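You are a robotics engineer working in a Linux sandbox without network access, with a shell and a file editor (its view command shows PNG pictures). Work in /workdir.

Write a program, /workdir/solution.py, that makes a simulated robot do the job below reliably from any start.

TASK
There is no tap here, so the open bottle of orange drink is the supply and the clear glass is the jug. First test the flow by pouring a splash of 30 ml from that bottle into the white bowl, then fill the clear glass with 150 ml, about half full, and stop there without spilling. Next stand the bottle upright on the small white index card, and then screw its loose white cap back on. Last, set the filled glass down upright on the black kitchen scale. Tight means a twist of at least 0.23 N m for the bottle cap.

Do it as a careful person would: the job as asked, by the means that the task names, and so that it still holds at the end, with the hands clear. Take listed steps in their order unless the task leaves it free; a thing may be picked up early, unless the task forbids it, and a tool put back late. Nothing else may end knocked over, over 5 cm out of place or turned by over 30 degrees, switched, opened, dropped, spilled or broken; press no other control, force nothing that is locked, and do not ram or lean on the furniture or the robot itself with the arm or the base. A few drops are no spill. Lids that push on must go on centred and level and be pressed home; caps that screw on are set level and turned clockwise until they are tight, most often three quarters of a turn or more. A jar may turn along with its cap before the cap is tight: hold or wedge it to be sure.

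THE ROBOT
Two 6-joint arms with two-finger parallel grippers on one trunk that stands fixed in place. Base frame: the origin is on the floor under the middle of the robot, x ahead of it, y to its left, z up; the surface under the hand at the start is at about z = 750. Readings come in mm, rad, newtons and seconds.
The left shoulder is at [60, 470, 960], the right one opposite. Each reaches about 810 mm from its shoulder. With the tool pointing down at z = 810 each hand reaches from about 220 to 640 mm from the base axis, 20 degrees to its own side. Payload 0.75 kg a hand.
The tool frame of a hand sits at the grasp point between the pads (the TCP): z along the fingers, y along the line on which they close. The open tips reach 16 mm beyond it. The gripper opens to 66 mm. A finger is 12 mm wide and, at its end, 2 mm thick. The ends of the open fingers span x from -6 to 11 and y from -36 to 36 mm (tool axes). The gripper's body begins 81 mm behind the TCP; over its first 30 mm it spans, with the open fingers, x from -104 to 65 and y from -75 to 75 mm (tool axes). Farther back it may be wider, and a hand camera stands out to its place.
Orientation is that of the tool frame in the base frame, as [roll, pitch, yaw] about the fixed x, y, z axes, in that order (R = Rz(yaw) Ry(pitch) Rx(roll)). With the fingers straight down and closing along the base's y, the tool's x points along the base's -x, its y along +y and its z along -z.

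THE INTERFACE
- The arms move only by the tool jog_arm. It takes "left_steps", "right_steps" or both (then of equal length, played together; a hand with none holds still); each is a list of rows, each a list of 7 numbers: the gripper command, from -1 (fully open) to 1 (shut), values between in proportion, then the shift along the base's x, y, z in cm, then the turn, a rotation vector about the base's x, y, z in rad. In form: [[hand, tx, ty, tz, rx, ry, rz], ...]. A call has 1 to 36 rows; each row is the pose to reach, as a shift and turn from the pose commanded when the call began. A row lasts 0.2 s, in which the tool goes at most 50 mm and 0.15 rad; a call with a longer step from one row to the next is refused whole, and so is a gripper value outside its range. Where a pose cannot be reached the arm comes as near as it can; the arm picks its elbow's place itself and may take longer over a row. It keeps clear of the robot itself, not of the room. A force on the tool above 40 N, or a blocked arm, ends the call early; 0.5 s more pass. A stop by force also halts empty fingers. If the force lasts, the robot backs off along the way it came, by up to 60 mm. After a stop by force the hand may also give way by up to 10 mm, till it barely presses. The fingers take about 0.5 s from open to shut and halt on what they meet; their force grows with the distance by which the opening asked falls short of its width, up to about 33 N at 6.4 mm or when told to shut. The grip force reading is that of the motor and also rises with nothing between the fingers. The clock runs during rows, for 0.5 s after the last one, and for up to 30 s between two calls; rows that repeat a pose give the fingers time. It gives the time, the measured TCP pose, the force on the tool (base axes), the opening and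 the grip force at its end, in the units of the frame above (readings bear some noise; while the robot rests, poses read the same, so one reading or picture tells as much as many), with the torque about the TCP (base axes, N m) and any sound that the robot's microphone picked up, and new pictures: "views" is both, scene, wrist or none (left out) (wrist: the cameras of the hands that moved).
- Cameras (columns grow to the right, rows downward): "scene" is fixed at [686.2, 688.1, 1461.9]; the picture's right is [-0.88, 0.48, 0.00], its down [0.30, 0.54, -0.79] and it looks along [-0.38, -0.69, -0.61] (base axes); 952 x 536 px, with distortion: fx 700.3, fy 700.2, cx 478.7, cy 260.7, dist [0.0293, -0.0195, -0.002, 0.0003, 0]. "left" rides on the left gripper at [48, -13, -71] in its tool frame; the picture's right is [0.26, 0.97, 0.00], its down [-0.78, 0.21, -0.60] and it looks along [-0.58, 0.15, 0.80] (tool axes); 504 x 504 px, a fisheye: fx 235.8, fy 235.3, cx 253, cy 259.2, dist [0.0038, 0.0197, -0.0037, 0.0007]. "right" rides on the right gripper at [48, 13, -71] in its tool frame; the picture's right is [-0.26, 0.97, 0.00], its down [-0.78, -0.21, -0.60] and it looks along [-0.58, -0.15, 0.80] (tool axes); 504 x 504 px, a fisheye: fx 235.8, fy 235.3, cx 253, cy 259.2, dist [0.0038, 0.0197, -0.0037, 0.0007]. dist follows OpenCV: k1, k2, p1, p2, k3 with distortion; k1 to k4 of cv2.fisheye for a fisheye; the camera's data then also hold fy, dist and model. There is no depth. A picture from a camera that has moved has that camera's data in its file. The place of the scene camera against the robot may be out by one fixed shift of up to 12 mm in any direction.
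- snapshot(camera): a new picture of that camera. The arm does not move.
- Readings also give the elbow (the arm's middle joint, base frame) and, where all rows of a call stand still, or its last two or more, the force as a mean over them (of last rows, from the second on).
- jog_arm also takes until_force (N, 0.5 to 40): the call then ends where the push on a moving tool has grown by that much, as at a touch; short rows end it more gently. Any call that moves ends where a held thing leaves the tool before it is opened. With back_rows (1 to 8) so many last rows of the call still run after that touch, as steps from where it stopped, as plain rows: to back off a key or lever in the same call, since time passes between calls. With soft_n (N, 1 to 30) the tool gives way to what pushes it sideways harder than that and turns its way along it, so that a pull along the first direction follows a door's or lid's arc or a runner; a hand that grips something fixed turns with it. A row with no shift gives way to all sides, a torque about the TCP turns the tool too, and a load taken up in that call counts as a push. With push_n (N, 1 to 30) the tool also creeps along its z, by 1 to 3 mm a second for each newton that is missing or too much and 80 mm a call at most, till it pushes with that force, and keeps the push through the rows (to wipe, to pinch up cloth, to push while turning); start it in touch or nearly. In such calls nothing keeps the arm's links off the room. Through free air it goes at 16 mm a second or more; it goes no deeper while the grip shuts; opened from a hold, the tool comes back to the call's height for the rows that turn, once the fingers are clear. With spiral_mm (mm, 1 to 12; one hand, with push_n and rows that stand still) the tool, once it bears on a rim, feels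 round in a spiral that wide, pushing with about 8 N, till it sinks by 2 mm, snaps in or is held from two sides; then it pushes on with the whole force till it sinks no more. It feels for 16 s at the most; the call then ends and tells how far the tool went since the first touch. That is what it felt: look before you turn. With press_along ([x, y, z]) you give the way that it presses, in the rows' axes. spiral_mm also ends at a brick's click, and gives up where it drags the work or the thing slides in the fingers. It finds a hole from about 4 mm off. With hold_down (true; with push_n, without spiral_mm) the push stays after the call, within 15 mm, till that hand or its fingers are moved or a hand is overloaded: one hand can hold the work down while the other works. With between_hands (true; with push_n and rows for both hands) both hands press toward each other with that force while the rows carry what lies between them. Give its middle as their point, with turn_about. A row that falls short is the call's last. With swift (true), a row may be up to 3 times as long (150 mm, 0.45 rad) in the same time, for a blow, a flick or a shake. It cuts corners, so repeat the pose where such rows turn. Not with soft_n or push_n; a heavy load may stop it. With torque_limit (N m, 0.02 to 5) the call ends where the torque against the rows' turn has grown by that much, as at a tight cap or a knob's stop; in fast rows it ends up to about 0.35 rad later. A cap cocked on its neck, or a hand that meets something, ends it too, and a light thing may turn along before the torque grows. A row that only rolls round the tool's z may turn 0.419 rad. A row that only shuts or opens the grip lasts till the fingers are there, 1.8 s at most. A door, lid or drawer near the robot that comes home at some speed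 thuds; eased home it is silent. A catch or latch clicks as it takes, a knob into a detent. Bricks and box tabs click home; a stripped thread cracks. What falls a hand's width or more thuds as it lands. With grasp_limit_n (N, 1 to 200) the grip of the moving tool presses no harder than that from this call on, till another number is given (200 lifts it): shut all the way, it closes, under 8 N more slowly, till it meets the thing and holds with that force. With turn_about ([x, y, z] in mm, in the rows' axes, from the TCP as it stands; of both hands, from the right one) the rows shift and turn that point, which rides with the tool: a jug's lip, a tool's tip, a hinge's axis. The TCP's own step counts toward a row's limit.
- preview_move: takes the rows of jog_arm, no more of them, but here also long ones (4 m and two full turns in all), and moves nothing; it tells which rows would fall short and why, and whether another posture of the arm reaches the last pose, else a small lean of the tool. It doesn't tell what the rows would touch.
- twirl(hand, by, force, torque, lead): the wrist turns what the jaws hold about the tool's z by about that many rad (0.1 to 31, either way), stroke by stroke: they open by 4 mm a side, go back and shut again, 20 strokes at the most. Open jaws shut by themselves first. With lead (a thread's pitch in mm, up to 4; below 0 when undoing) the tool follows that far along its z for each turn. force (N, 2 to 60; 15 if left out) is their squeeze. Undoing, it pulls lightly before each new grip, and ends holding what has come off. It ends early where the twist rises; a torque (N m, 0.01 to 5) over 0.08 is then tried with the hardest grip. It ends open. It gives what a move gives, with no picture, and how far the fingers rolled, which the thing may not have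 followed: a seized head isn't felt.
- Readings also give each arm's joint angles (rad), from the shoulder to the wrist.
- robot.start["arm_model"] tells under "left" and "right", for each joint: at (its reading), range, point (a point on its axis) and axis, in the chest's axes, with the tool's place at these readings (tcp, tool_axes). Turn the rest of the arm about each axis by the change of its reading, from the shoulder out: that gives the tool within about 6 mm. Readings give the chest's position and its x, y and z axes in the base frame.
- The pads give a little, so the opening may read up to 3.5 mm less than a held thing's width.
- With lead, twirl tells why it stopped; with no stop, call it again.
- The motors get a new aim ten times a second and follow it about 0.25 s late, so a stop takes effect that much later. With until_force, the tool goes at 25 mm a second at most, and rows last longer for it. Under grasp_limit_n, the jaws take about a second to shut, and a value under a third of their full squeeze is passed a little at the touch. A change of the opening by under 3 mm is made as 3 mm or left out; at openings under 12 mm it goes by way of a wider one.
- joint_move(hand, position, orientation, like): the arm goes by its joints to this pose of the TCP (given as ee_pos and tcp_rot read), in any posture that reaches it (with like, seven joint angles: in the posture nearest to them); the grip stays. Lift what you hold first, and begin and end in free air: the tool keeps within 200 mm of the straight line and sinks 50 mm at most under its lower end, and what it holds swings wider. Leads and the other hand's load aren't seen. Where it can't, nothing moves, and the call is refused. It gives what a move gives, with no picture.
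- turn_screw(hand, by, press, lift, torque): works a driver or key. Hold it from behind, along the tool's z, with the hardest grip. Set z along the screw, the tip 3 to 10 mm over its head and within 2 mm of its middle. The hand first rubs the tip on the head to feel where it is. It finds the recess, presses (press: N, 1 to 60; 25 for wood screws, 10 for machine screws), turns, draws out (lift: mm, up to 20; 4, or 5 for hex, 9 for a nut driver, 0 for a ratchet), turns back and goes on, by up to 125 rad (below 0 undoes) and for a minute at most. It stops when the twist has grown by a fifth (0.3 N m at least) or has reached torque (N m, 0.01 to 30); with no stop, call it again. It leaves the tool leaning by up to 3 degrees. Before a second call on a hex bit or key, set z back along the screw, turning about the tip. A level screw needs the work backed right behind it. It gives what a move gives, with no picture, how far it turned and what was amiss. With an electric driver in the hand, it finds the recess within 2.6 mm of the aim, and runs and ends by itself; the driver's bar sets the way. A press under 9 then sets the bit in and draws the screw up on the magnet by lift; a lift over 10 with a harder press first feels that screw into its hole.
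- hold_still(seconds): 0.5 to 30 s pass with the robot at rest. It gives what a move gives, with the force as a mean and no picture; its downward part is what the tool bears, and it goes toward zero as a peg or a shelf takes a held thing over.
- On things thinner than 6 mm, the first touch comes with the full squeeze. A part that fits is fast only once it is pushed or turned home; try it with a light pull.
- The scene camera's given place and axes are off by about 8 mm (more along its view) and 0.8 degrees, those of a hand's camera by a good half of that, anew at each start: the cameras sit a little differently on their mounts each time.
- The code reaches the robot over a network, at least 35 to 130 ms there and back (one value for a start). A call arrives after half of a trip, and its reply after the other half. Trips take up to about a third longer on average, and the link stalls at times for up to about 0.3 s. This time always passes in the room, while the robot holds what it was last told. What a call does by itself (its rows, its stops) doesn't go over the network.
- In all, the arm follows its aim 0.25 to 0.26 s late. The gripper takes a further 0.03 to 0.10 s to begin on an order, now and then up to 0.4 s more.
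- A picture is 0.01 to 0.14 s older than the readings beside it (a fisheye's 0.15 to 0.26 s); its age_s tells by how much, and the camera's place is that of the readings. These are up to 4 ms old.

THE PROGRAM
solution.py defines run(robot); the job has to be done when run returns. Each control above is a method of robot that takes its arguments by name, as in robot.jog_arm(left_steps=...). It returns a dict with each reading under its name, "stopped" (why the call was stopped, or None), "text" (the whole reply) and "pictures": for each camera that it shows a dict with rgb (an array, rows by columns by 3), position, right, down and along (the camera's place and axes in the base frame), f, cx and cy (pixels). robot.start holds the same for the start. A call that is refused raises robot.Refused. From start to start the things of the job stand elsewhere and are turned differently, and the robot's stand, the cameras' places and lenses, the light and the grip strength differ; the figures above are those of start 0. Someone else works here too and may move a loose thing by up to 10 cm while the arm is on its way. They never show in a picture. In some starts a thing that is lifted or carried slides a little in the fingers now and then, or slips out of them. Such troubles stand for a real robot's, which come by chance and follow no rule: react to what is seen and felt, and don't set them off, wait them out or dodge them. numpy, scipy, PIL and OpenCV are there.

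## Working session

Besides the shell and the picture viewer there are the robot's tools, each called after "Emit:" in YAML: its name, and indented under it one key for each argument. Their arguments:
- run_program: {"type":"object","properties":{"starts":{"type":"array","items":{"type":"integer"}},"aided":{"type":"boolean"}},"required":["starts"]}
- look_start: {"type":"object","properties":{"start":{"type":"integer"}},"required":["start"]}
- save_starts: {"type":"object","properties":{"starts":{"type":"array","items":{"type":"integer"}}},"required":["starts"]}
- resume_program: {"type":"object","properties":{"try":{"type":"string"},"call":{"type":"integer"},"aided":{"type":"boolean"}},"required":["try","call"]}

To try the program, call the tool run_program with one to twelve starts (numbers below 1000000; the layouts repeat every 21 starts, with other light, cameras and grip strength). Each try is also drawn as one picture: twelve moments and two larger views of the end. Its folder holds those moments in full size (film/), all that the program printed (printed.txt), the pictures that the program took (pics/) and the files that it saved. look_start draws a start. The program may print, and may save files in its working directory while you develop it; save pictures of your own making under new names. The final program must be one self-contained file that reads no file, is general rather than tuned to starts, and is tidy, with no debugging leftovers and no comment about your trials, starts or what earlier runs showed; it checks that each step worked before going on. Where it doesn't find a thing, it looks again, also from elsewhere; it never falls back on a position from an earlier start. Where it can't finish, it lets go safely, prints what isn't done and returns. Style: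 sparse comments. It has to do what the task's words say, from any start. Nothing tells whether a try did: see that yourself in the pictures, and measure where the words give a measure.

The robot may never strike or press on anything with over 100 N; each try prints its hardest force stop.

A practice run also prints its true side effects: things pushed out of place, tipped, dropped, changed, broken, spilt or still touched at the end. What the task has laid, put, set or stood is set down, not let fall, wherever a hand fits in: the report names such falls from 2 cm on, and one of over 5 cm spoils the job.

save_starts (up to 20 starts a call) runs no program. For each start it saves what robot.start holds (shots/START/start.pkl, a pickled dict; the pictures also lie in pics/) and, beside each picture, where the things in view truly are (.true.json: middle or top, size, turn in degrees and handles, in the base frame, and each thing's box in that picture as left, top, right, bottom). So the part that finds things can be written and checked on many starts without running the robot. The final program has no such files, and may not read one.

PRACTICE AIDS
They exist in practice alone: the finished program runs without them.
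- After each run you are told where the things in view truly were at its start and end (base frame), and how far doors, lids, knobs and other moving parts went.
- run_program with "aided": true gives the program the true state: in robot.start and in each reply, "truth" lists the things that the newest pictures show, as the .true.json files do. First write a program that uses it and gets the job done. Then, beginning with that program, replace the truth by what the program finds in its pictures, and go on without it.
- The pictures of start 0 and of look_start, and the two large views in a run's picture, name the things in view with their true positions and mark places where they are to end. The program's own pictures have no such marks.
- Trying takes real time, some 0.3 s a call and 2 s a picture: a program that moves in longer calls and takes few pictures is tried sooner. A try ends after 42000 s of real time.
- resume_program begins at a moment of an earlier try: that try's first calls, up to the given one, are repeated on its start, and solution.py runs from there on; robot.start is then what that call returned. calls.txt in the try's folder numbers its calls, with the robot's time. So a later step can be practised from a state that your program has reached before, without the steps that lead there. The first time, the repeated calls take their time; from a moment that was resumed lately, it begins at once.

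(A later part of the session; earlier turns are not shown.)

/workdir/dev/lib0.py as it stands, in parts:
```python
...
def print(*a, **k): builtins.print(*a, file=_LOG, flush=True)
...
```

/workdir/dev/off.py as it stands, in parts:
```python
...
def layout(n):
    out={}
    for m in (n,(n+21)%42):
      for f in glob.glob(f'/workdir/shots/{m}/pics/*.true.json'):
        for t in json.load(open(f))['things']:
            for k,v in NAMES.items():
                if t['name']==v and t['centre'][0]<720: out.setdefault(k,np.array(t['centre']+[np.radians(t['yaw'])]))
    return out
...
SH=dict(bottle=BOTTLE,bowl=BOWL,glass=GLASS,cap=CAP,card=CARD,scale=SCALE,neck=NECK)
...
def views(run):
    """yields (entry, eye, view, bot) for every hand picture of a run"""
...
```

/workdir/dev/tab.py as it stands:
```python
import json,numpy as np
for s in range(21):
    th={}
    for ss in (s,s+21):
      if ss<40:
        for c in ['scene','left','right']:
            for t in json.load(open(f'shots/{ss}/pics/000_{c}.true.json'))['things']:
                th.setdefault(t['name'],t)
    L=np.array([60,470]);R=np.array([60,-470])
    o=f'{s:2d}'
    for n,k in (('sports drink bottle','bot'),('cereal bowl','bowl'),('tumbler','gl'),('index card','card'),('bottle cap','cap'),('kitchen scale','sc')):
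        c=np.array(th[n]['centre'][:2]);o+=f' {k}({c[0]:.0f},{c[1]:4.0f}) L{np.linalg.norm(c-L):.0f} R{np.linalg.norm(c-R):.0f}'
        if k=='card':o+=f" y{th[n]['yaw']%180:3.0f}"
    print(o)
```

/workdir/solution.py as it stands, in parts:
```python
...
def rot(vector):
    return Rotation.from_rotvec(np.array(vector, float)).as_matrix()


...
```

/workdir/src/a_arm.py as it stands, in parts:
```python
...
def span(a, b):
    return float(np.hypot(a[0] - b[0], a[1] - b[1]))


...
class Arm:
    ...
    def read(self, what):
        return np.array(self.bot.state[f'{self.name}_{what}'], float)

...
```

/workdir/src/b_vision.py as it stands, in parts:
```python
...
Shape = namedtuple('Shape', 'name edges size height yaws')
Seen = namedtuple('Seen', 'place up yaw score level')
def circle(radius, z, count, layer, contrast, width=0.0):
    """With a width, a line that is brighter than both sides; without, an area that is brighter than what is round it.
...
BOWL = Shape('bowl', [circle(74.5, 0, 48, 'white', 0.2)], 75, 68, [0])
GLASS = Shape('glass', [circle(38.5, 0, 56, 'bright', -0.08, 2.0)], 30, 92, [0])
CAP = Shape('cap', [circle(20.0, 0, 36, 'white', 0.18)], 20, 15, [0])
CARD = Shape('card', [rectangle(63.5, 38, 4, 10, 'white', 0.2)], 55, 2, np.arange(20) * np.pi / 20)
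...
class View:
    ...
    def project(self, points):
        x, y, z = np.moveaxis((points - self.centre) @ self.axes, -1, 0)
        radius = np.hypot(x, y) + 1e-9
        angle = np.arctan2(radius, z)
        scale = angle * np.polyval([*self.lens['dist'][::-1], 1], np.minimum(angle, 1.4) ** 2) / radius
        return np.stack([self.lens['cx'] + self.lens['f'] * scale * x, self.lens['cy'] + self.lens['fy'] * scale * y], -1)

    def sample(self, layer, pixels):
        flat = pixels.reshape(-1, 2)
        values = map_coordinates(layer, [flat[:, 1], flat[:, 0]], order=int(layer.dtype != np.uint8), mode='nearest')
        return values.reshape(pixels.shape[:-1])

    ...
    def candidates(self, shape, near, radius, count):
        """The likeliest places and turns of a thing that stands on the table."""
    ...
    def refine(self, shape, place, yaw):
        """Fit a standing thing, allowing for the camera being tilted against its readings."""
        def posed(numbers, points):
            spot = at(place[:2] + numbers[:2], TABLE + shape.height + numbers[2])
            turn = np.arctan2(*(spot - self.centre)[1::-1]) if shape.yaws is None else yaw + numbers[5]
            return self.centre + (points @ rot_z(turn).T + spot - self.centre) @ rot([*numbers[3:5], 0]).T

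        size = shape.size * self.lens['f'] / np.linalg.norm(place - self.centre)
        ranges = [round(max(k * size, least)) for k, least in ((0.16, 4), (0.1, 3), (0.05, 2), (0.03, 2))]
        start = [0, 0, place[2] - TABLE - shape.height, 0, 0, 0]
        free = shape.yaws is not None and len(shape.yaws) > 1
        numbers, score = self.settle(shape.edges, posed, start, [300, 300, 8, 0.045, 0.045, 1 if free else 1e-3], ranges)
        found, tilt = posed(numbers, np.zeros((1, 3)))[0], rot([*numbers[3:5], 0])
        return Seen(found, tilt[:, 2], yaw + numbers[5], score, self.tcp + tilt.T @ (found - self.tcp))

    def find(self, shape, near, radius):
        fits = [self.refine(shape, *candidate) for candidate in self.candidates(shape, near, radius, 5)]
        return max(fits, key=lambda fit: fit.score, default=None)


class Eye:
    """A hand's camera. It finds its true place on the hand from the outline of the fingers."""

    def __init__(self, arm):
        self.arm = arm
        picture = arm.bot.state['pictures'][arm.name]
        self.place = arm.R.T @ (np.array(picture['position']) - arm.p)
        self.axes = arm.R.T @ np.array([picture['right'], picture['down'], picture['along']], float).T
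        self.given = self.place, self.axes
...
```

```bash
cd /workdir && cat dev/harness.py dev/build.py dev/f1.py dev/off.py dev/sheet.py dev/t16.py dev/fake.py
```

```text
# ---- dev harness
import builtins, pickle, signal, time, traceback
_LOG = open('log.txt', 'w'); CALLS = []; TRUTH = {}; T0 = time.time(); TAG = ['']
def log(*a): builtins.print(*[np.round(x, 1) if isinstance(x, np.ndarray) else round(x, 2) if isinstance(x, float) else x for x in a], file=_LOG, flush=True)
def _truth(r):
    for t in r.get('truth') or []:
        if t['centre'][0] < 720 or t['name'] not in ('sports drink bottle', 'bottle cap'): TRUTH[t['name']] = t
_call = Bot.call
def _logged(self, control, **a):
    r = _call(self, control, **a); _truth(r)
    e = {k: v for k, v in self.state.items() if k not in ('pictures', 'text', 'arm_model', 'truth')}
    e.update(control=control, wall=time.time() - T0, tag=TAG[0], truth={k: dict(v) for k, v in TRUTH.items()}, aim={x.name: x.aim.copy() for x in (self.left, self.right)},
             args={k: v for k, v in a.items() if 'steps' not in k}, stopped=r.get('stopped'),
             pictures={c: {k: (cv2.imencode('.png', v)[1] if k == 'rgb' else v) for k, v in p.items()} for c, p in (r.get('pictures') or {}).items()})
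    pickle.dump(e, _DUMP); _DUMP.flush()
    if r.get('stopped'): log('STOP', self.state['t'], TAG[0], r['stopped'][:110])
    return r
_DUMP = open('calls.pkl', 'wb'); Bot.call = _logged
NAMES = dict(bottle='sports drink bottle', cap='bottle cap', card='index card', bowl='cereal bowl', glass='tumbler', scale='kitchen scale')
def true(n): return np.array(TRUTH[NAMES[n]]['centre'], float)
def told(*ns): return ' '.join(f"{n}{[int(v) for v in t['centre']]}y{t['yaw']:.0f}t{t.get('tilt')}".replace(' ', '') for n in ns for t in [TRUTH.get(NAMES[n])] if t)
def show(arm, tag, *ns): log(tag, arm.bot.state['t'], arm.name[0], arm.p, 'F', np.round(arm.read('ft_force')).astype(int).tolist(), 'Tz', float(arm.read('wrist_torque') @ arm.R[:, 2]), 'g', arm.opening, told(*ns))
def shot(bot, cam, tag): TAG[0] = tag; r = bot.call('snapshot', camera=cam); TAG[0] = ''; return r
class Watchdog(BaseException): pass
def _alarm(*a): raise Watchdog()
def watched(fn, robot, minutes):
    signal.signal(signal.SIGALRM, _alarm); signal.alarm(int(minutes * 60)); _truth(robot.start)
    try: fn(robot)
    except BaseException: log(traceback.format_exc()[-900:]); builtins.print('ended by exception')
    log('real minutes', (time.time() - T0) / 60)
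import sys,glob
parts=sorted(glob.glob('/workdir/src/*.py'))
s='\n\n'.join(open(f).read() for f in parts)
if len(sys.argv)>1: s+=open('/workdir/dev/harness.py').read()+''.join(open(f).read() for f in sys.argv[1:])
compile(s,'solution.py','exec'); open('/workdir/solution.py','w').write(s); print(len(s.split('\n')),'lines')

def tpose(arm, xy, z, pitch=0.06):
    for off in np.arange(0.6, 0.15, -0.05):
        R = tool(arm.bearing(xy) - arm.side * off, pitch, np.pi); p = at(xy, z) - 8 * R[:, 2]
        if arm.can(p, R): return p, R
    raise Trouble('no T pose')
def down(arm, p, back=0):
    opts = []
    for pit in np.arange(np.pi / 2, .5, -.1):
        for off in np.arange(-.9, .91, .15):
            R = tool(arm.bearing(p) + off, pit)
            if arm.can(p - R[:, 2] * back, R, 535): opts.append((min(min(arm.room(p - R[:, 2] * k, R, true('bottle'), 36, 940) for k in (back, back + 50)), 35) + 8 * pit - 5 * abs(off), R))
    R = max(opts, key=lambda o: o[0])[1]; return p - R[:, 2] * back, R
def pourpose(arm, xy, th):
    for off in np.arange(.5, 1.3, .1):
        yaw = arm.bearing(xy) + off; d = heading(yaw + .17); R = rot(d * th) @ tool(yaw, .06, np.pi)
        M = at(xy, max(845 + 204 * np.cos(th) + 35.5 * np.sin(th), 900)) + 6 * np.cross(UP, d); p = M - R @ [10, 0, 8]
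        if arm.reach(p, R) > 250: return p, R
def go(robot):
    b = Bot(robot); L, Rr = b.left, b.right; rng = np.random.default_rng(int(L.p[0] * 100)); nz = lambda s: np.r_[rng.normal(0, s, 2), 0]
    L.take_over(); Rr.take_over(); show(L, 'over'); show(Rr, 'over')
    def visit(arm, p, R, tag, how='travel'):
        TAG[0] = tag
        arm.travel(arm.inverse(np.array(p, float), R)) if how == 'travel' else arm.line(p, R)
        log(tag, b.state['t'], 'err', arm.p - p, np.degrees(rotvec(arm.R @ R.T)), 'reach', arm.reach(np.array(p), R), 'F', arm.read('ft_force')); shot(b, arm.name, tag)
    visit(L, (400, 280, 1090), tool(-1.2, 1.5), 'L1')
    visit(Rr, (360, -160, 1090), tool(.8, 1.2), 'R1')
    visit(Rr, (420, -240, 1090), tool(1.2, 1.3), 'R2')
    K, B, C, G, W, S = (true(n) for n in ('cap', 'bottle', 'card', 'glass', 'bowl', 'scale')); log(told(*NAMES))
    visit(Rr, *down(Rr, at(K + nz(10), 775), 110), 'cap1')
    K = true('cap'); visit(Rr, *down(Rr, at(K + nz(3), 775), 30), 'cap2', 'line')
    Rr.line(Rr.p - Rr.R[:, 2] * 80)
    visit(Rr, *down(Rr, at(C + nz(10), 800), 130), 'card1')
    B = true('bottle'); p, R = tpose(Rr, B + nz(8), 943.5); visit(Rr, p - R[:, 2] * 100 + UP * 50, R, 'RT1')
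    B = true('bottle'); p, R = tpose(Rr, B + nz(2), 943.5); visit(Rr, p - R[:, 2] * 45, R, 'RT2', 'line')
    Rr.line(p - R[:, 2] * 100 + UP * 50); Rr.park()
    visit(L, (420, 170, 1090), tool(-1.2, 1.2), 'L2')
    visit(L, (310, 200, 1070), tool(-1.2, 1.35), 'L3')
    B = true('bottle'); p, R = tpose(L, B + nz(8), 943.5); visit(L, p - R[:, 2] * 100 + UP * 50, R, 'LT1')
    B = true('bottle'); p, R = tpose(L, B + nz(2), 943.5); visit(L, p - R[:, 2] * 45, R, 'LT2', 'line')
    visit(L, p, R, 'LT3', 'line'); L.line(p + UP * 130); L.set_opening(35)
    W = true('bowl'); p, R = pourpose(L, W + nz(10), 0); L.line(p, R)
    visit(L, *pourpose(L, W + nz(10), .95), 'bowl1', 'line'); visit(L, *pourpose(L, W + nz(3), 1.4), 'bowl2', 'line')
    L.line(*pourpose(L, W, .8)); G = true('glass')
    visit(L, *pourpose(L, G + nz(10), .95), 'glass1', 'line'); visit(L, *pourpose(L, G + nz(2), 1.3), 'glass2', 'line')
    L.line(*pourpose(L, G, .8)); L.set_opening(66)
    G = true('glass'); side = heading(L.bearing(G) + np.pi / 2) * 39
    visit(L, *down(L, at(G + side + nz(8), 850), 100), 'pinch1')
    visit(L, *down(L, at(S + nz(10), 860), 130), 'scale1')
    L.park(); log(told(*NAMES))
def run(robot): watched(go, robot, 20)
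import sys,pickle,json,glob,numpy as np,cv2
sys.path.insert(0,'/workdir/dev')
exec('\n\n'.join(open(f).read() for f in sorted(glob.glob('/workdir/src/*.py'))))
NAMES = dict(bottle='sports drink bottle', cap='bottle cap', card='index card', bowl='cereal bowl', glass='tumbler', scale='kitchen scale')
class Fake:
    Refused=KeyError
    def __init__(s,n): s.start=pickle.load(open(f'/workdir/shots/{n}/start.pkl','rb'))
def layout(n):
    out={}
    for m in (n,(n+21)%42):
      for f in glob.glob(f'/workdir/shots/{m}/pics/*.true.json'):
        for t in json.load(open(f))['things']:
            for k,v in NAMES.items():
                if t['name']==v and t['centre'][0]<720: out.setdefault(k,np.array(t['centre']+[np.radians(t['yaw'])]))
    return out
def calls(run):
    out=[]
    with open(f'/workdir/runs/{run}/calls.pkl','rb') as f:
        for _ in range(100000):
            try: out.append(pickle.load(f))
            except Exception: break
    return out
def decoded(p): return {**p,'rgb':cv2.imdecode(p['rgb'],1)}
SH=dict(bottle=BOTTLE,bowl=BOWL,glass=GLASS,cap=CAP,card=CARD,scale=SCALE,neck=NECK)
np.set_printoptions(linewidth=200,suppress=True,precision=2)
def views(run):
    """yields (entry, eye, view, bot) for every hand picture of a run"""
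    f=Fake.__new__(Fake); n=int(run.split('start')[-1]); import os
    f.start=pickle.load(open(f'/workdir/runs/{run}/start.pkl' if os.path.exists(f'/workdir/runs/{run}/start.pkl') else f'/workdir/shots/{n}/start.pkl','rb'))
    b=Bot(f); eyes={a.name:Eye(a) for a in (b.left,b.right)}
    for i,e in enumerate(calls(run)):
        b.state.update(e); e['i']=i
        for h,p in e['pictures'].items():
            if h in eyes: yield e,eyes[h],eyes[h].view(decoded(p)),b
def tr(e,n):
    t=e['truth'].get(NAMES['bottle' if n=='neck' else n]); return None if t is None else np.array(t['centre'],float)
def posedpts(v,shape,s):
    T=Rotation.align_vectors([s.up],[UP])[0].as_matrix(); yaw=np.arctan2(*(s.place-v.centre)[1::-1]) if shape.yaws is None else s.yaw
    return np.vstack([s.place+e.points@(T@rot_z(yaw)).T for e in shape.edges])
def crop(v,P,text='',size=300,margin=1.5,Q=None):
    uv=v.project(P); c=(uv.min(0)+uv.max(0))/2; h=max(np.ptp(uv,axis=0).max()/2*margin,25); k=size/2/h
    im=v.lens['rgb'][:,:,::-1].copy(); im[v.clear==0]//=2
    im=cv2.warpAffine(im,np.array([[k,0,size/2-k*c[0]],[0,k,size/2-k*c[1]]]),(size,size),flags=cv2.INTER_CUBIC)
    for p in uv: cv2.circle(im,tuple(((p-c)*k+size/2).round().astype(int)),1,(0,255,0),-1)
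    for p in ([] if Q is None else v.project(Q)): cv2.circle(im,tuple(((p-c)*k+size/2).round().astype(int)),1,(255,0,255),-1)
    cv2.putText(im,text,(3,14),0,.45,(0,255,255),1); return im
def sheet(ims,cols,out):
    ims=list(ims)
    while len(ims)%cols: ims.append(np.zeros_like(ims[0]))
    cv2.imwrite(out,np.vstack([np.hstack(ims[i:i+cols]) for i in range(0,len(ims),cols)]))
# usage: sheet.py out scale cols run:tag,tag ...   (tag '*' = all)
exec(open('/workdir/dev/off.py').read())
out,sc,cols=sys.argv[1],float(sys.argv[2]),int(sys.argv[3]); ims=[]
for a in sys.argv[4:]:
    pat,tags=a.split(':')
    for run in sorted(glob.glob('/workdir/runs/'+pat),key=lambda s:int(s.split('start')[-1])):
        run=run.split('/')[-1]
        for i,e in enumerate(calls(run)):
            for c,p in e['pictures'].items():
                if tags=='*' or e['tag'] in tags.split(',') or str(i) in tags.split(','):
                    im=decoded(p)['rgb'][:,:,::-1]; im=cv2.resize(im,(int(504*sc),int(504*sc)),interpolation=cv2.INTER_AREA if sc<1 else cv2.INTER_CUBIC)
                    cv2.putText(im,f"{run.split('start')[-1]} {e['tag']} #{i}",(3,14),0,.5,(0,255,255),1); ims.append(im)
while len(ims)%cols: ims.append(np.zeros_like(ims[0]))
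cv2.imwrite(out,np.vstack([np.hstack(ims[i:i+cols]) for i in range(0,len(ims),cols)]))
exec(open('/workdir/dev/off.py').read())
import time
jobs=[a.split(':') for a in sys.argv[2:]]   # shape:tag:radius
rng=np.random.default_rng(0); res={}; ims={}
for run in sorted(glob.glob('/workdir/runs/'+sys.argv[1]),key=lambda s:int(s.split('start')[-1])):
    run=run.split('/')[-1]
    for e,eye,v,b in views(run):
        for name,tag,rad in jobs:
            if e['tag']!=tag or tr(e,name) is None: continue
            rad=float(rad); T=tr(e,name); t=time.time(); s=v.find(SH[name],T+np.r_[rng.uniform(-.4,.4,2)*rad,0],rad); t=time.time()-t
            if s is None: res.setdefault((name,tag),[]).append((999,0,0,0,t)); continue
            err=s.level-at(T,TABLE+SH[name].height); res.setdefault((name,tag),[]).append((np.hypot(*err[:2]),s.score,err[2],np.degrees(np.arccos(s.up[2])),t))
            ims.setdefault((name,tag),[]).append(crop(v,posedpts(v,SH[name],s),f'{run[9:]} {tag} {s.score:.2f} {np.hypot(*err[:2]):.0f}',160))
for k,r in res.items():
    r=np.array(r); print(*k,'err',r[:,0].round().astype(int).tolist(),'score',(100*r[:,1]).round().astype(int).tolist(),'dz',r[:,2].round().astype(int).tolist(),'t',r[:,4].mean().round(1))
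sheet(sum(ims.values(),[]),12,'view/m.jpg')
# perfect kinematic stand-in for offline checks
exec(open('/workdir/solution.py').read())
import json,glob,sys
def things(n):
    out={}
    for m in (n,(n+21)%42):
      for f in glob.glob(f'/workdir/shots/{m}/pics/*.true.json'):
        for t in json.load(open(f))['things']:
            if t['centre'][0]<720: out.setdefault(t['name'],t)
    return list(out.values())
class Fake:
    Refused=KeyError
    def __init__(s,n):
        s.start=pickle.load(open(f'/workdir/shots/{n}/start.pkl','rb')); s.start['truth']=things(n); b=Bot(s); s.arms=dict(left=b.left,right=b.right); s.q={h:a.q for h,a in s.arms.items()}; s.cmd={h:a.forward(a.q)[:2] for h,a in s.arms.items()}; s.t=0; s.trace=[]
    def rep(s): return {**{f'{h}_joint angles':np.insert(q,2,0) for h,q in s.q.items()},'t':s.t,'stopped':None,'truth':s.start['truth']}
    def to(s,h,p,R):
        a=s.arms[h]; q=a.inverse(p,R)+[0,.025,.006,0,.003,0]
        if np.abs(q-s.q[h]).max()>.6 or np.any(q<a.LOW-.05) or np.any(q>a.HIGH+.05) or a.reach(p,R)>560: print('  !!',TAG[0],h,q.round(2),np.abs(q-s.q[h]).max().round(2),round(a.reach(p,R)))
        s.q[h]=q; s.trace.append((TAG[0],h,q))
    def joint_move(s,hand,position,orientation,like): s.cmd[hand]=np.array(position),Rotation.from_euler('xyz',orientation).as_matrix(); s.to(hand,*s.cmd[hand]); return s.rep()
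    def jog_arm(s,**a):
        for h in s.q:
            p0,R0=s.cmd[h]
            for r in a.get(h+'_steps',[]): s.cmd[h]=p0+10*np.array(r[1:4]),rot(r[4:])@R0; s.to(h,*s.cmd[h]); s.t+=.2
        s.t+=.5; return s.rep()
    def snapshot(s,camera): return s.rep()
for n in map(int,sys.argv[1:]):
    f=Fake(n); TRUTH.clear(); _truth(f.start); go(f); B,G=true('bottle'),true('glass'); worst={}
    for tag,h,q in f.trace:
        a=f.arms[h]; p,R,_=a.forward(q); worst[tag]=min(worst.get(tag,999),a.room(p,R,B,36,905),a.room(p,R,B,18,954),a.room(p,R,G,40,842))
    print(n,round(f.t),{k:round(v) for k,v in worst.items() if v<25})
```

View /workdir/start0/pics/000_scene.png

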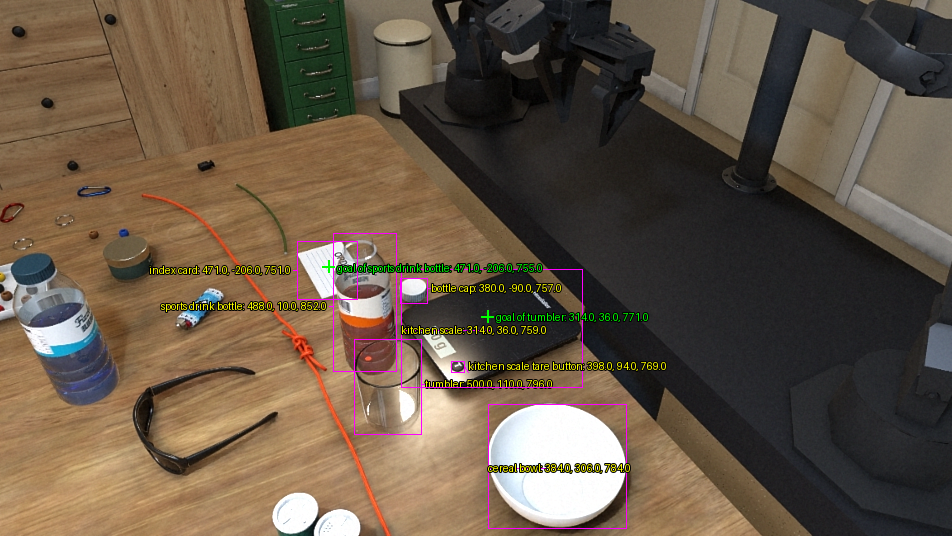

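```bash
cd /workdir && python3 dev/sheet.py view/m.jpg 0.75 5 '014_start2:L1,L2,L3,R1,R2,cap1,cap2,card1,LT1,LT2,LT3,bowl1,bowl2,glass1,glass2,pinch1,scale1,RT1,RT2' && python3 dev/tab.py 2>/dev/null | head -30
```

```text
 0 bot(488,  10) L628 R643 bowl(384, 306) L363 R841 gl(500, 110) L569 R728 card(471,-206) L791 R488 y 90 cap(380, -90) L645 R497 sc(314,  36) L503 R566
 1 bot(504, -92) L716 R583 bowl(391, 302) L371 R840 gl(512,  10) L645 R659 card(480,-200) L791 R499 y 90 cap(380,-140) L689 R460 sc(332,  57) L495 R593
 2 bot(493, -27) L659 R619 bowl(347, 347) L312 R866 gl(488, 177) L519 R776 card(496,-176) L779 R526 y105 cap(380, -90) L645 R497 sc(340,  73) L486 R611
 3 bot(539,  12) L663 R680 bowl(369, 358) L329 R884 gl(536, 209) L543 R829 card(527,-141) L769 R571 y 92 cap(430, -40) L630 R567 sc(365, 120) L464 R664
 4 bot(561, -68) L735 R642 bowl(474, 212) L488 R798 gl(552,  79) L628 R737 card(545,-216) L840 R547 y 94 cap(430,-140) L713 R496 sc(365,  20) L544 R577
 5 bot(505, -25) L666 R629 bowl(436, 287) L418 R845 gl(481,  66) L583 R682 card(501,-176) L782 R530 y 92 cap(380, -90) L645 R497 sc(289,  66) L464 R583
 6 bot(482, -35) L658 R606 bowl(385, 287) L373 R824 gl(487,  79) L579 R696 card(476,-203) L791 R494 y164 cap(380, -90) L645 R497 sc(315,  70) L474 R597
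 7 bot(543,  34) L651 R698 bowl(447, 344) L407 R901 gl(543, 183) L562 R812 card(532,-135) L767 R579 y  3 cap(430, -40) L630 R567 sc(345, 102) L465 R639
 8 bot(499, -95) L716 R577 bowl(391, 320) L363 R857 gl(497,  17) L629 R654 card(480,-200) L791 R499 y 90 cap(380,-140) L689 R460 sc(333,  32) L516 R571
 9 bot(560, -40) L714 R659 bowl(528, 340) L486 R935 gl(532,  61) L625 R710 card(547,-183) L815 R565 y100 cap(430, -90) L671 R530 sc(350,  84) L483 R625
10 bot(545, -39) L703 R649 bowl(463, 281) L445 R852 gl(523, 130) L574 R758 card(530,-150) L778 R569 y 90 cap(430, -90) L671 R530 sc(340,  67) L491 R606
11 bot(554,  -6) L686 R678 bowl(488, 333) L449 R910 gl(540,  90) L612 R738 card(553,-183) L818 R570 y 84 cap(430, -90) L671 R530 sc(386,  69) L517 R630
12 bot(481, -28) L652 R610 bowl(338, 252) L353 R774 gl(490,  94) L571 R709 card(476,-255) L836 R468 y136 cap(380,-140) L689 R460 sc(337,  27) L522 R569
13 bot(494,   0) L640 R640 bowl(412, 361) L368 R902 gl(490, 126) L551 R735 card(477,-167) L761 R515 y 88 cap(380, -90) L645 R497 sc(315,  70) L474 R597
14 bot(484, -39) L662 R605 bowl(347, 278) L345 R801 gl(504, 136) L556 R751 card(476,-197) L786 R498 y118 cap(380, -90) L645 R497 sc(315,  70) L474 R597
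15 bot(510,  10) L644 R658 bowl(416, 350) L376 R894 gl(506, 189) L527 R796 card(480,-100) L708 R560 y 90 cap(380, -40) L602 R536 sc(315, 120) L433 R643
16 bot(510, -40) L680 R622 bowl(343, 316) L322 R835 gl(499,  81) L587 R705 card(480,-150) L749 R528 y 90 cap(380, -90) L645 R497 sc(315,  70) L474 R597
17 bot(537,  33) L647 R693 bowl(410, 394) L358 R932 gl(548, 156) L580 R794 card(525,-142) L769 R569 y 35 cap(430, -40) L630 R567 sc(356, 126) L454 R665
18 bot(508,   5) L646 R653 bowl(388, 385) L339 R916 gl(503, 121) L564 R739 card(480,-150) L749 R528 y 90 cap(380, -90) L645 R497 sc(335,  65) L490 R602
19 bot(491,   7) L633 R643 bowl(420, 397) L367 R939 gl(499, 132) L554 R745 card(480,-149) L748 R529 y 93 cap(380, -40) L602 R536 sc(331, 129) L436 R657
20 bot(496, -29) L663 R620 bowl(384, 258) L387 R797 gl(515,  80) L599 R714 card(473,-246) L827 R470 y152 cap(380,-140) L689 R460 sc(315,  20) L517 R552
```

View /workdir/view/m.jpg

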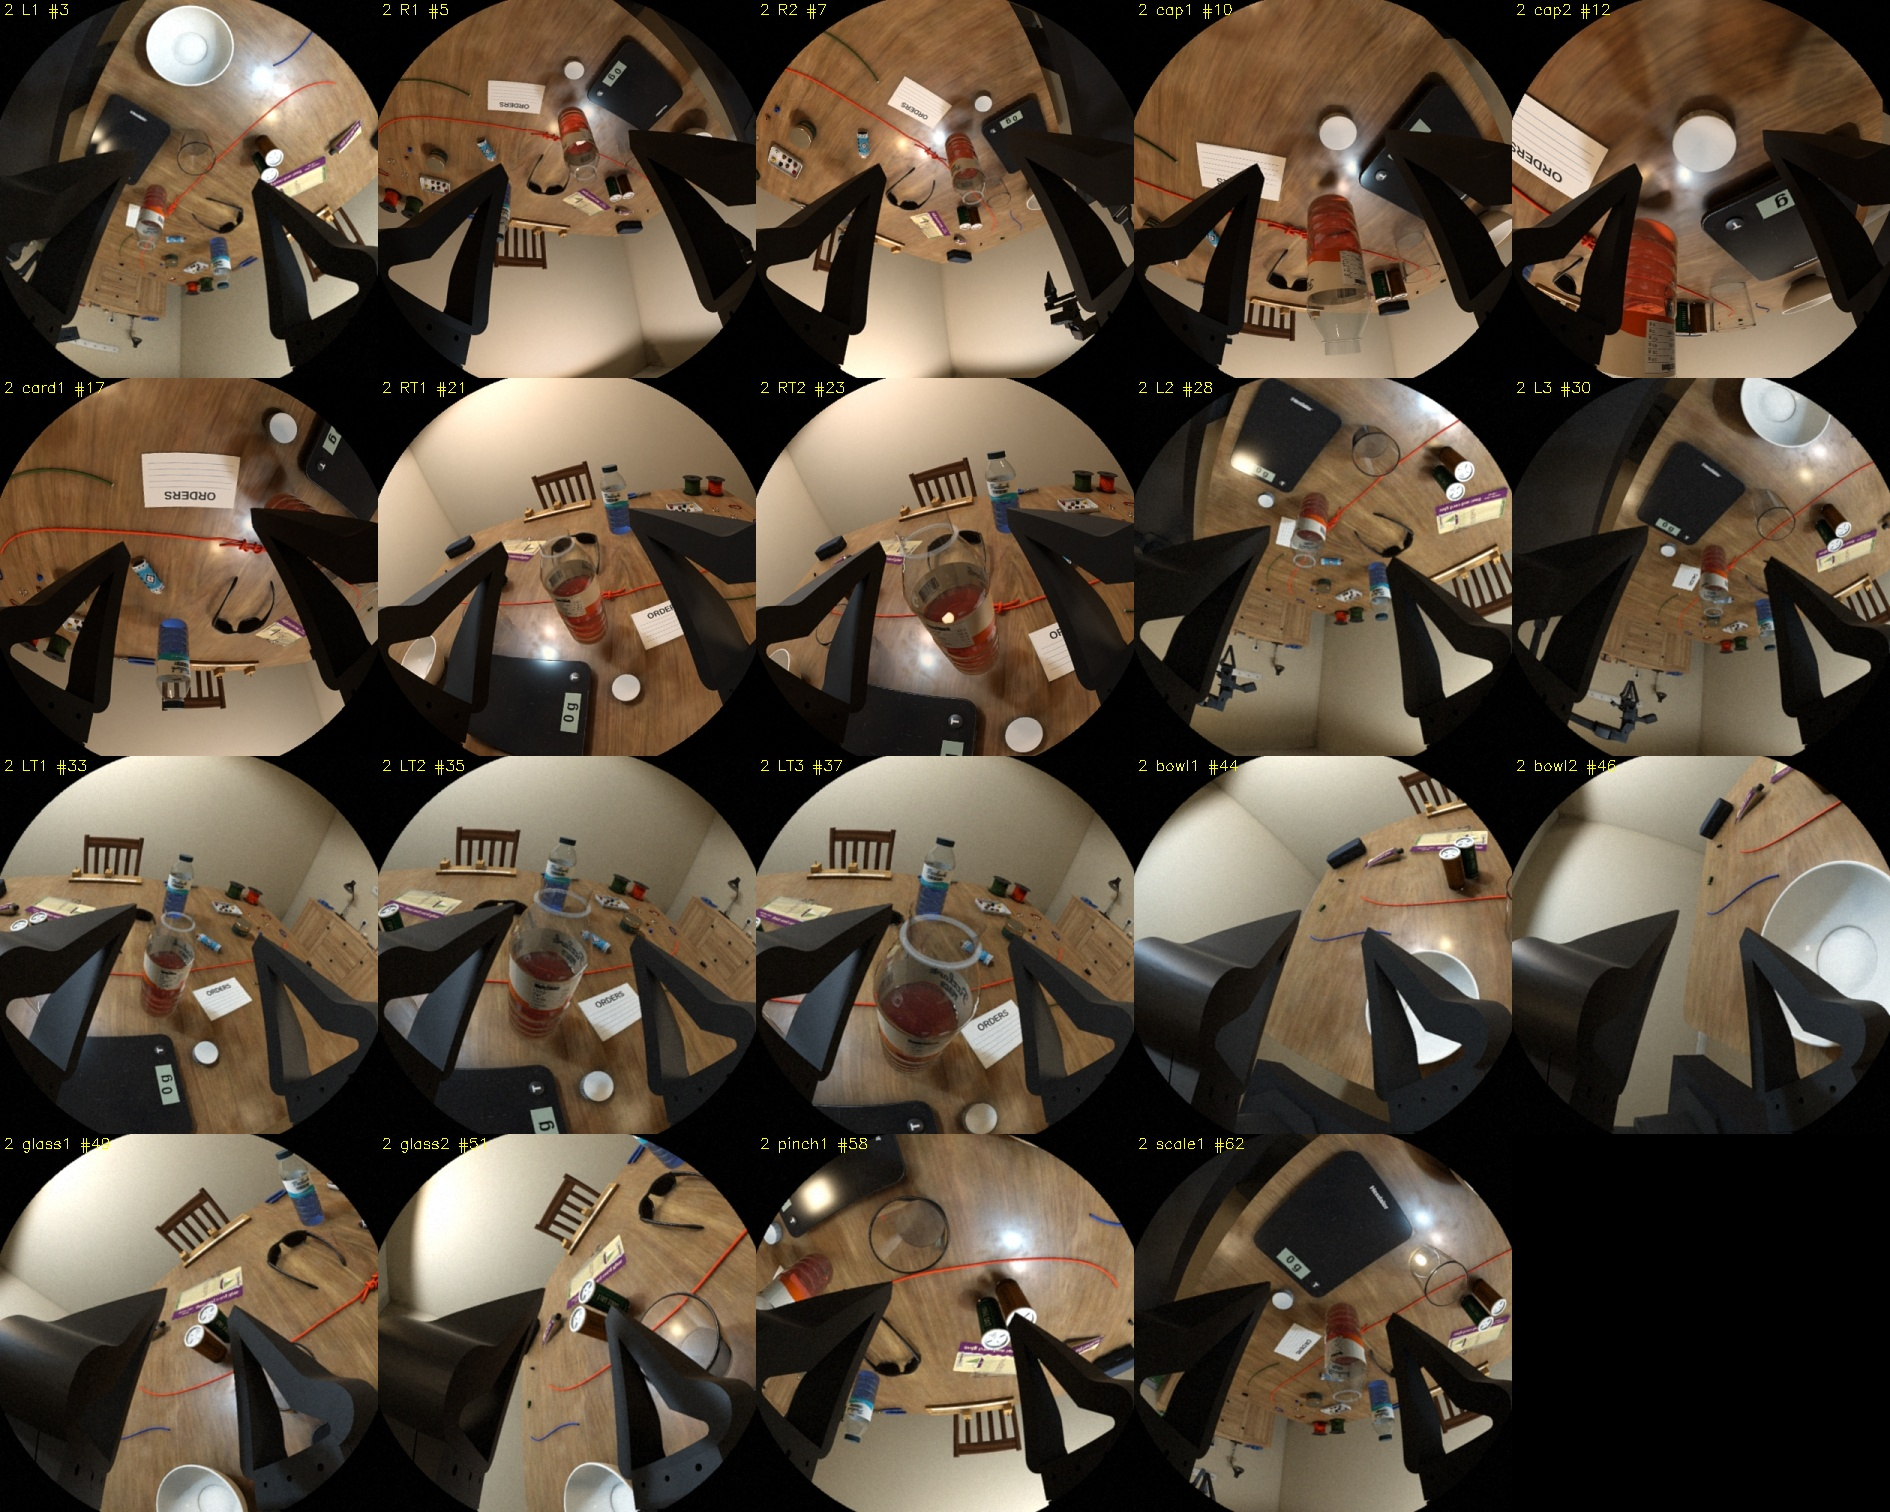

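```bash
cd /workdir && ls runs/010_start2/pics | grep png | tr '\n' ' '; cat runs/010_start2/printed.txt | head -70; cat dev/e5.py; cat dev/mont.py
```

```text
051_left.png 052_right.png 054_left.png 055_right.png 057_left.png 058_right.png 060_left.png 061_right.png 064_left.png 065_right.png 067_left.png 068_right.png 070_left.png 071_right.png 073_left.png 074_right.png 077_left.png 078_right.png 080_left.png 081_right.png 082_scene.png 084_left.png 085_right.png  t 55.7 r [318.1, 82.2, 960.6] err [-0.5 -0.3  0.6] [ 0.1 -0.2  0.1] 1 F [-15.4, -31.9, -8.3] T [0.39, -0.08, 0.02] g 66.0 0.0
78.0 t 58.9 l [328.5, 367.1, 915.2] err [1.9 0.5 0.2] [ 0.  -0.6  0. ] 1 F [5.8, -0.3, 1.4] T [-0.41, -0.39, -0.01] g 34.6 32.6
   truth {'centre': [232.0, 359.0, 890.0], 'yaw': 48.0, 'tilt': 77, 'foot_top_z': [825.0, 954.0]}
79.0 t 60.2 l [326.9, 367.3, 914.8] err [ 0.3  0.7 -0.2] [-0.2  0.   0.1] 0 F [4.9, 2.0, -1.7] T [0.26, -0.66, 0.21] g 34.6 33.1
   truth {'centre': [230.0, 359.0, 892.0], 'yaw': 52.0, 'tilt': 79, 'foot_top_z': [830.0, 954.0]}
80.0 t 61.5 l [325.5, 365.7, 914.8] err [-1.1 -0.9 -0.2] [ 0.1  0.1 -0.2] 0 F [4.3, 1.3, -2.9] T [0.09, -0.7, 0.2] g 34.6 32.6
   truth {'centre': [228.0, 358.0, 893.0], 'yaw': 55.0, 'tilt': 80, 'foot_top_z': [833.0, 953.0]}
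81.0 t 62.9 l [326.4, 368.3, 914.6] err [-0.2  1.7 -0.4] [ 0.3 -0.2  0.3] 0 F [-10.0, -4.2, 0.5] T [0.53, -0.64, 0.09] g 34.6 33.2
   truth {'centre': [229.0, 359.0, 895.0], 'yaw': 57.0, 'tilt': 80, 'foot_top_z': [835.0, 954.0]}
82.0 t 64.2 l [326.9, 366.5, 914.7] err [ 0.3 -0.1 -0.3] [ 0.  -0.   0.2] 0 F [-11.1, -2.4, 0.5] T [0.51, -0.65, 0.05] g 34.6 33.4
   truth {'centre': [229.0, 358.0, 897.0], 'yaw': 60.0, 'tilt': 82, 'foot_top_z': [840.0, 954.0]}
83.0 t 65.5 l [327.1, 365.6, 915.0] err [ 0.5 -1.   0. ] [-0.3  0.2  0.1] 0 F [-11.6, -1.7, 1.7] T [0.55, -0.64, 0.04] g 34.6 33.2
   truth {'centre': [229.0, 357.0, 899.0], 'yaw': 64.0, 'tilt': 83, 'foot_top_z': [844.0, 954.0]}
84.0 t 66.9 l [326.4, 366.3, 914.8] err [-0.2 -0.3 -0.2] [ 0.1  0.3 -0.1] 0 F [-8.4, -4.4, 0.2] T [0.21, -0.57, 0.2] g 34.6 32.9
   truth {'centre': [228.0, 358.0, 900.0], 'yaw': 68.0, 'tilt': 84, 'foot_top_z': [847.0, 954.0]}
85.0 t 68.2 l [327.2, 366.1, 915.8] err [ 0.6 -0.5  0.8] [-0.1 -0.1  0.1] 0 F [-9.1, -2.7, 1.0] T [0.53, -0.58, 0.05] g 34.6 33.1
   truth {'centre': [229.0, 357.0, 902.0], 'yaw': 70.0, 'tilt': 84, 'foot_top_z': [850.0, 955.0]}
86.0 t 69.8 l [327.0, 366.3, 916.1] err [ 0.4 -0.3  1.1] [-0.1  0.2 -0. ] 0 F [-7.3, -3.6, 1.4] T [0.42, -0.62, 0.31] g 34.4 32.9
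   truth {'centre': [229.0, 358.0, 905.0], 'yaw': 75.0, 'tilt': 86, 'foot_top_z': [855.0, 955.0]}
87.0 t 71.1 l [326.6, 367.4, 915.3] err [0.  0.8 0.3] [-0.   0.1 -0.1] 0 F [-5.8, -4.2, 1.7] T [0.45, -0.54, 0.32] g 34.4 32.9
   truth {'centre': [228.0, 359.0, 906.0], 'yaw': 79.0, 'tilt': 87, 'foot_top_z': [857.0, 954.0]}
def run(robot):
    b = Bot(robot); _init_servo(b)
    W = np.array([347, 347, 784.]); pit = 0.25
    b.off['left'][1][1] += 0.012; b.off['left'][-1][1] += 0.012
    az2 = azim('right', W) - 0.1; d2 = np.array([np.cos(az2), np.sin(az2), 0])
    Rr = tool(az2, 1.3); Pr = SH['right'] + d2 * 610 + [0, 0, 0]
    b.jpath('right', ik('right', Pr + [0, 0, 30] - d2 * 50, Rr, 1)); b.line('right', Pr, Rr); b.show('right')
    az = -1.55; d = np.array([np.cos(az), np.sin(az), 0]); R = tool(az, pit, np.pi); e = np.array([-d[1], d[0], 0])
    P = np.array([W[0], W[1], 915.]) - e * 20 - d * 20
    for a in np.arange(78, 88, 1.):
        Ra = rv(-d * np.radians(a)) @ R
        b.line('left', P, Ra, w=0.05, it=2 if a == 78 else 0); b.show('left', a); b.snap('left'); b.snap('right'); b.tr()
    b.snap('scene')
    b.line('left', P, rv(-d * np.radians(78)) @ R, w=0.05, it=0); b.snap('left'); b.snap('right')
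    b.save()
import sys,cv2,numpy as np,glob,os
# usage: mont.py out scale cols files...
out,sc,cols=sys.argv[1],float(sys.argv[2]),int(sys.argv[3])
ims=[]
for f in sys.argv[4:]:
    im=cv2.imread(f); h=int(504*sc); im=cv2.resize(im,(int(im.shape[1]*h/im.shape[0]),h),interpolation=cv2.INTER_CUBIC if sc>1 else cv2.INTER_AREA)
    cv2.putText(im,os.path.basename(f)[:-4],(5,20),0,.6,(0,255,255),2); ims.append(im)
rows=[np.hstack(ims[i:i+cols]) for i in range(0,len(ims),cols)]
W=max(r.shape[1] for r in rows)
cv2.imwrite(out,np.vstack([np.pad(r,((0,0),(0,W-r.shape[1]),(0,0))) for r in rows]))
```

```bash
cd /workdir/runs/010_start2/pics && python3 /workdir/dev/mont.py /workdir/view/m.jpg 0.75 5 057_left.png 064_left.png 070_left.png 077_left.png 084_left.png 058_right.png 065_right.png 071_right.png 078_right.png 085_right.png
```

```text
(no output)
```

View /workdir/view/m.jpg

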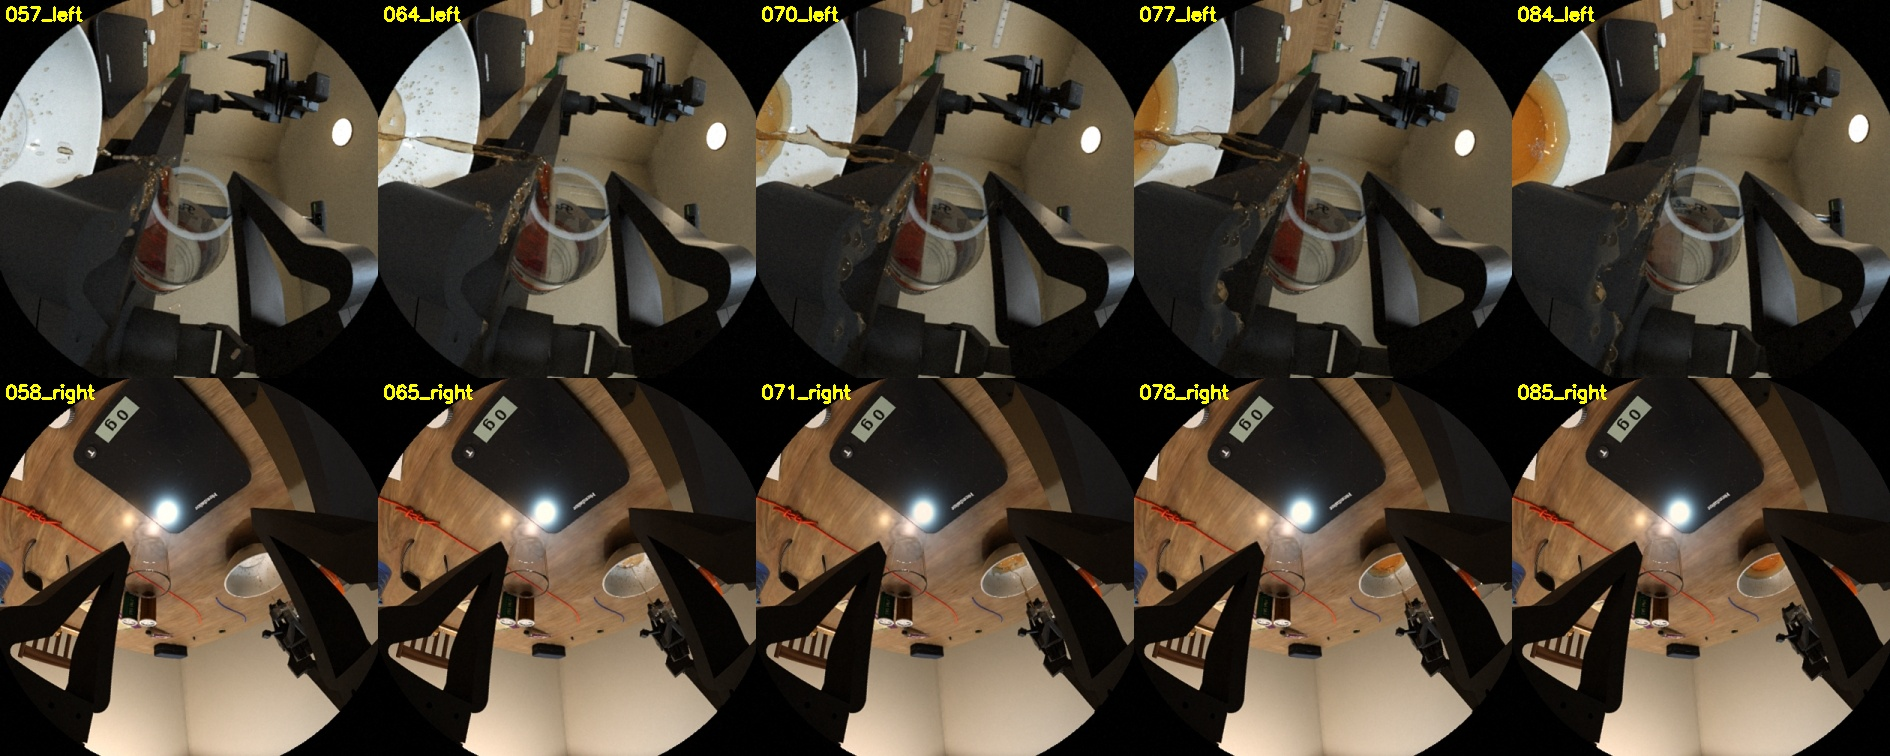

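```bash
cd /workdir && python3 - <<'E'
import re
s=open('src/b_vision.py').read()
s=s.replace("GLASS = Shape('glass', [circle(38.5,","GLASS = Shape('glass', [circle(38.2,").replace("CAP = Shape('cap', [circle(20.0,","CAP = Shape('cap', [circle(20.3,")
old=s[s.index("        found, tilt = posed(numbers"):s.index("class Eye")]
new='''        found, tilt = posed(numbers, np.zeros((1, 3)))[0], rot([*numbers[3:5], 0])
        distance = np.linalg.norm(found - self.centre)
        odd = (numbers[2] / (18 + 0.04 * distance)) ** 4 + (np.hypot(*numbers[3:5]) / 0.2) ** 4
        odd += (np.linalg.norm(found - place) / (0.4 * distance)) ** 4
        if shape is CAP:
            top = self.sample(self.layers['white'], self.project(posed(numbers, np.vstack([k * shape.edges[0].points for k in (0.2, 0.45, 0.7)]))))
            odd += (top.std() / top.mean() / 0.12) ** 4
        return Seen(found, tilt[:, 2], yaw + numbers[5], score / (1 + odd), self.tcp + tilt.T @ (found - self.tcp))

    def find(self, shape, near, radius):
        fits = [self.refine(shape, *candidate) for candidate in self.candidates(shape, near, radius, 6)]
        return max(fits, key=lambda fit: fit.score, default=None)


'''
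s=s.replace(old,new); open('src/b_vision.py','w').write(s)
E
cat > dev/t18.py <<'E'
exec(open('/workdir/dev/off.py').read())
import time
C={'L1':(430,230),'L2':(430,80),'L3':(370,110),'R1':(440,-80),'R2':(450,-130)}
names=sys.argv[1].split(',')
for run in sorted(glob.glob('/workdir/runs/014_*'),key=lambda s:int(s.split('start')[-1])):
    run=run.split('/')[-1]; out={n:[] for n in names}; t=time.time(); T=layout(int(run[9:]))
    for e,eye,v,b in views(run):
        if e['tag'] in C:
            for n in names:
                s=v.find(SH[n],C[e['tag']],260)
                out[n].append('   -   ' if s is None else '%3d/%-3d'%(100*s.score,min(999,span(s.level,T[n]))))
        if e['tag']=='L3': break
    print(run[9:].rjust(2),' | '.join(n+' '+' '.join(out[n]) for n in names),round(time.time()-t),flush=True)
E
(python3 dev/t18.py bottle,bowl,glass > tmp/a.txt & python3 dev/t18.py cap,card,scale > tmp/b.txt; wait); cat tmp/a.txt tmp/b.txt
```

```text
 0 bottle  85/12   90/3    94/6    82/8    86/10  | bowl  95/5    48/303  39/327  55/472  53/520 | glass  93/11   52/123  46/71   98/10   88/14  7
 1 bottle  85/18   88/2    85/7    85/13   83/16  | bowl  95/12   48/445  43/326  45/461  78/11  | glass  66/14   88/8    66/8    85/9    71/14  7
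 2 bottle  86/3    89/10   90/5    81/2    83/3   | bowl  99/4    57/457  40/515  59/486  46/482 | glass  96/12   49/68   64/6    99/14   96/10  7
 3 bottle  88/5    88/23   97/23   76/5    89/5   | bowl  99/12   42/370  43/386  49/488  46/420 | glass  98/9    53/118  56/116  99/14   96/11  6
 4 bottle  73/21   81/11   86/11   71/18   84/21  | bowl  99/9    77/22   46/226  58/405  89/3   | glass  88/11   46/11   39/277  98/6    65/3   7
 5 bottle  77/20   83/5    88/5    73/14   79/17  | bowl  94/2    51/385  38/344  55/427  49/433 | glass  84/13   52/7    41/156  94/10   86/9   7
 6 bottle  85/6    84/12   88/15   82/6    85/3   | bowl  99/2    47/367  46/287  60/460  51/469 | glass  89/13   84/25   51/17   99/10   85/10  7
 7 bottle  79/4    83/12   89/8    74/5    81/4   | bowl  80/4    41/289  47/489  47/389  48/464 | glass  91/7    48/99   51/128  98/9    88/7   7
 8 bottle  79/6    81/9    85/6    82/3    88/5   | bowl  92/8    50/485  46/390  46/492  50/449 | glass  67/7    87/17   67/14   78/5    68/9   7
 9 bottle  74/6    83/8    86/10   71/5    80/9   | bowl  73/20   42/361  46/197  53/492  86/31  | glass  62/8    82/14   66/19   75/6    47/26  7
10 bottle  79/3    80/3    86/7    82/2    85/8   | bowl  92/6    45/220  43/346  48/204  77/8   | glass  95/12   52/13   62/12   99/13   89/14  7
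11 bottle  77/3    82/0    87/7    79/4    80/3   | bowl  56/20   45/279  50/297  52/398  88/20  | glass  75/10   70/9    49/38   92/8    85/14  7
 0 cap  73/441  99/10   99/13   99/22   99/28  | card  64/157  99/10   99/4    92/21   99/29  | scale  70/52   79/38   86/10   80/11   70/17  9
 1 cap  53/273  99/12   99/6    99/32   98/40  | card  56/362  99/11   94/5    65/17   63/41  | scale  80/9    96/26   90/8    83/14   95/11  8
 2 cap  53/414  99/7    99/17   99/28   99/33  | card  65/251  99/5    90/2    65/38   96/21  | scale  86/11   94/21   87/11   83/7    98/3   9
 3 cap  98/16   59/195  99/22   98/11   99/18  | card  64/233  99/19   55/49   94/10   60/56  | scale  72/14   85/57   89/25   78/10   78/10  9
 4 cap  99/43   99/20   99/15   94/30   99/36  | card  67/261  99/18   89/17   92/22   88/92  | scale  78/11   72/28   83/6    85/12   89/12  9
 5 cap  70/456  98/19   99/33   96/26   99/29  | card  66/486  99/14   80/8    77/12   93/29  | scale  88/14   87/38   86/5    69/15   78/5   8
 6 cap  91/42   99/22   99/19   93/23   99/27  | card  62/186  99/7    99/8    78/14   63/86  | scale  88/4    73/42   81/52   74/7    72/20  8
 7 cap  99/34   75/28   99/33   96/25   96/35  | card  47/363  99/16   70/21   96/22   99/30  | scale  31/345  81/50   81/63   67/10   71/13  8
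 8 cap  60/436  99/34   99/29   97/32   99/42  | card  58/345  99/24   91/17   58/33   90/25  | scale  79/9    94/31   93/43   92/2    93/7   8
 9 cap  36/407  97/15   99/14   92/34   88/47  | card  46/383  99/11   92/13   94/26   47/54  | scale  80/25   91/56   81/47   75/13   92/23  8
10 cap  96/43   97/22   96/13   99/32   99/40  | card  57/132  99/16   76/10   77/19   94/23  | scale  70/8    82/31   89/12   71/4    88/2   7
11 cap  99/34   99/14   99/14   99/24   99/35  | card  57/248  99/11   84/12   96/20   57/69  | scale  88/14   84/34   87/40   70/34   98/5   10
```

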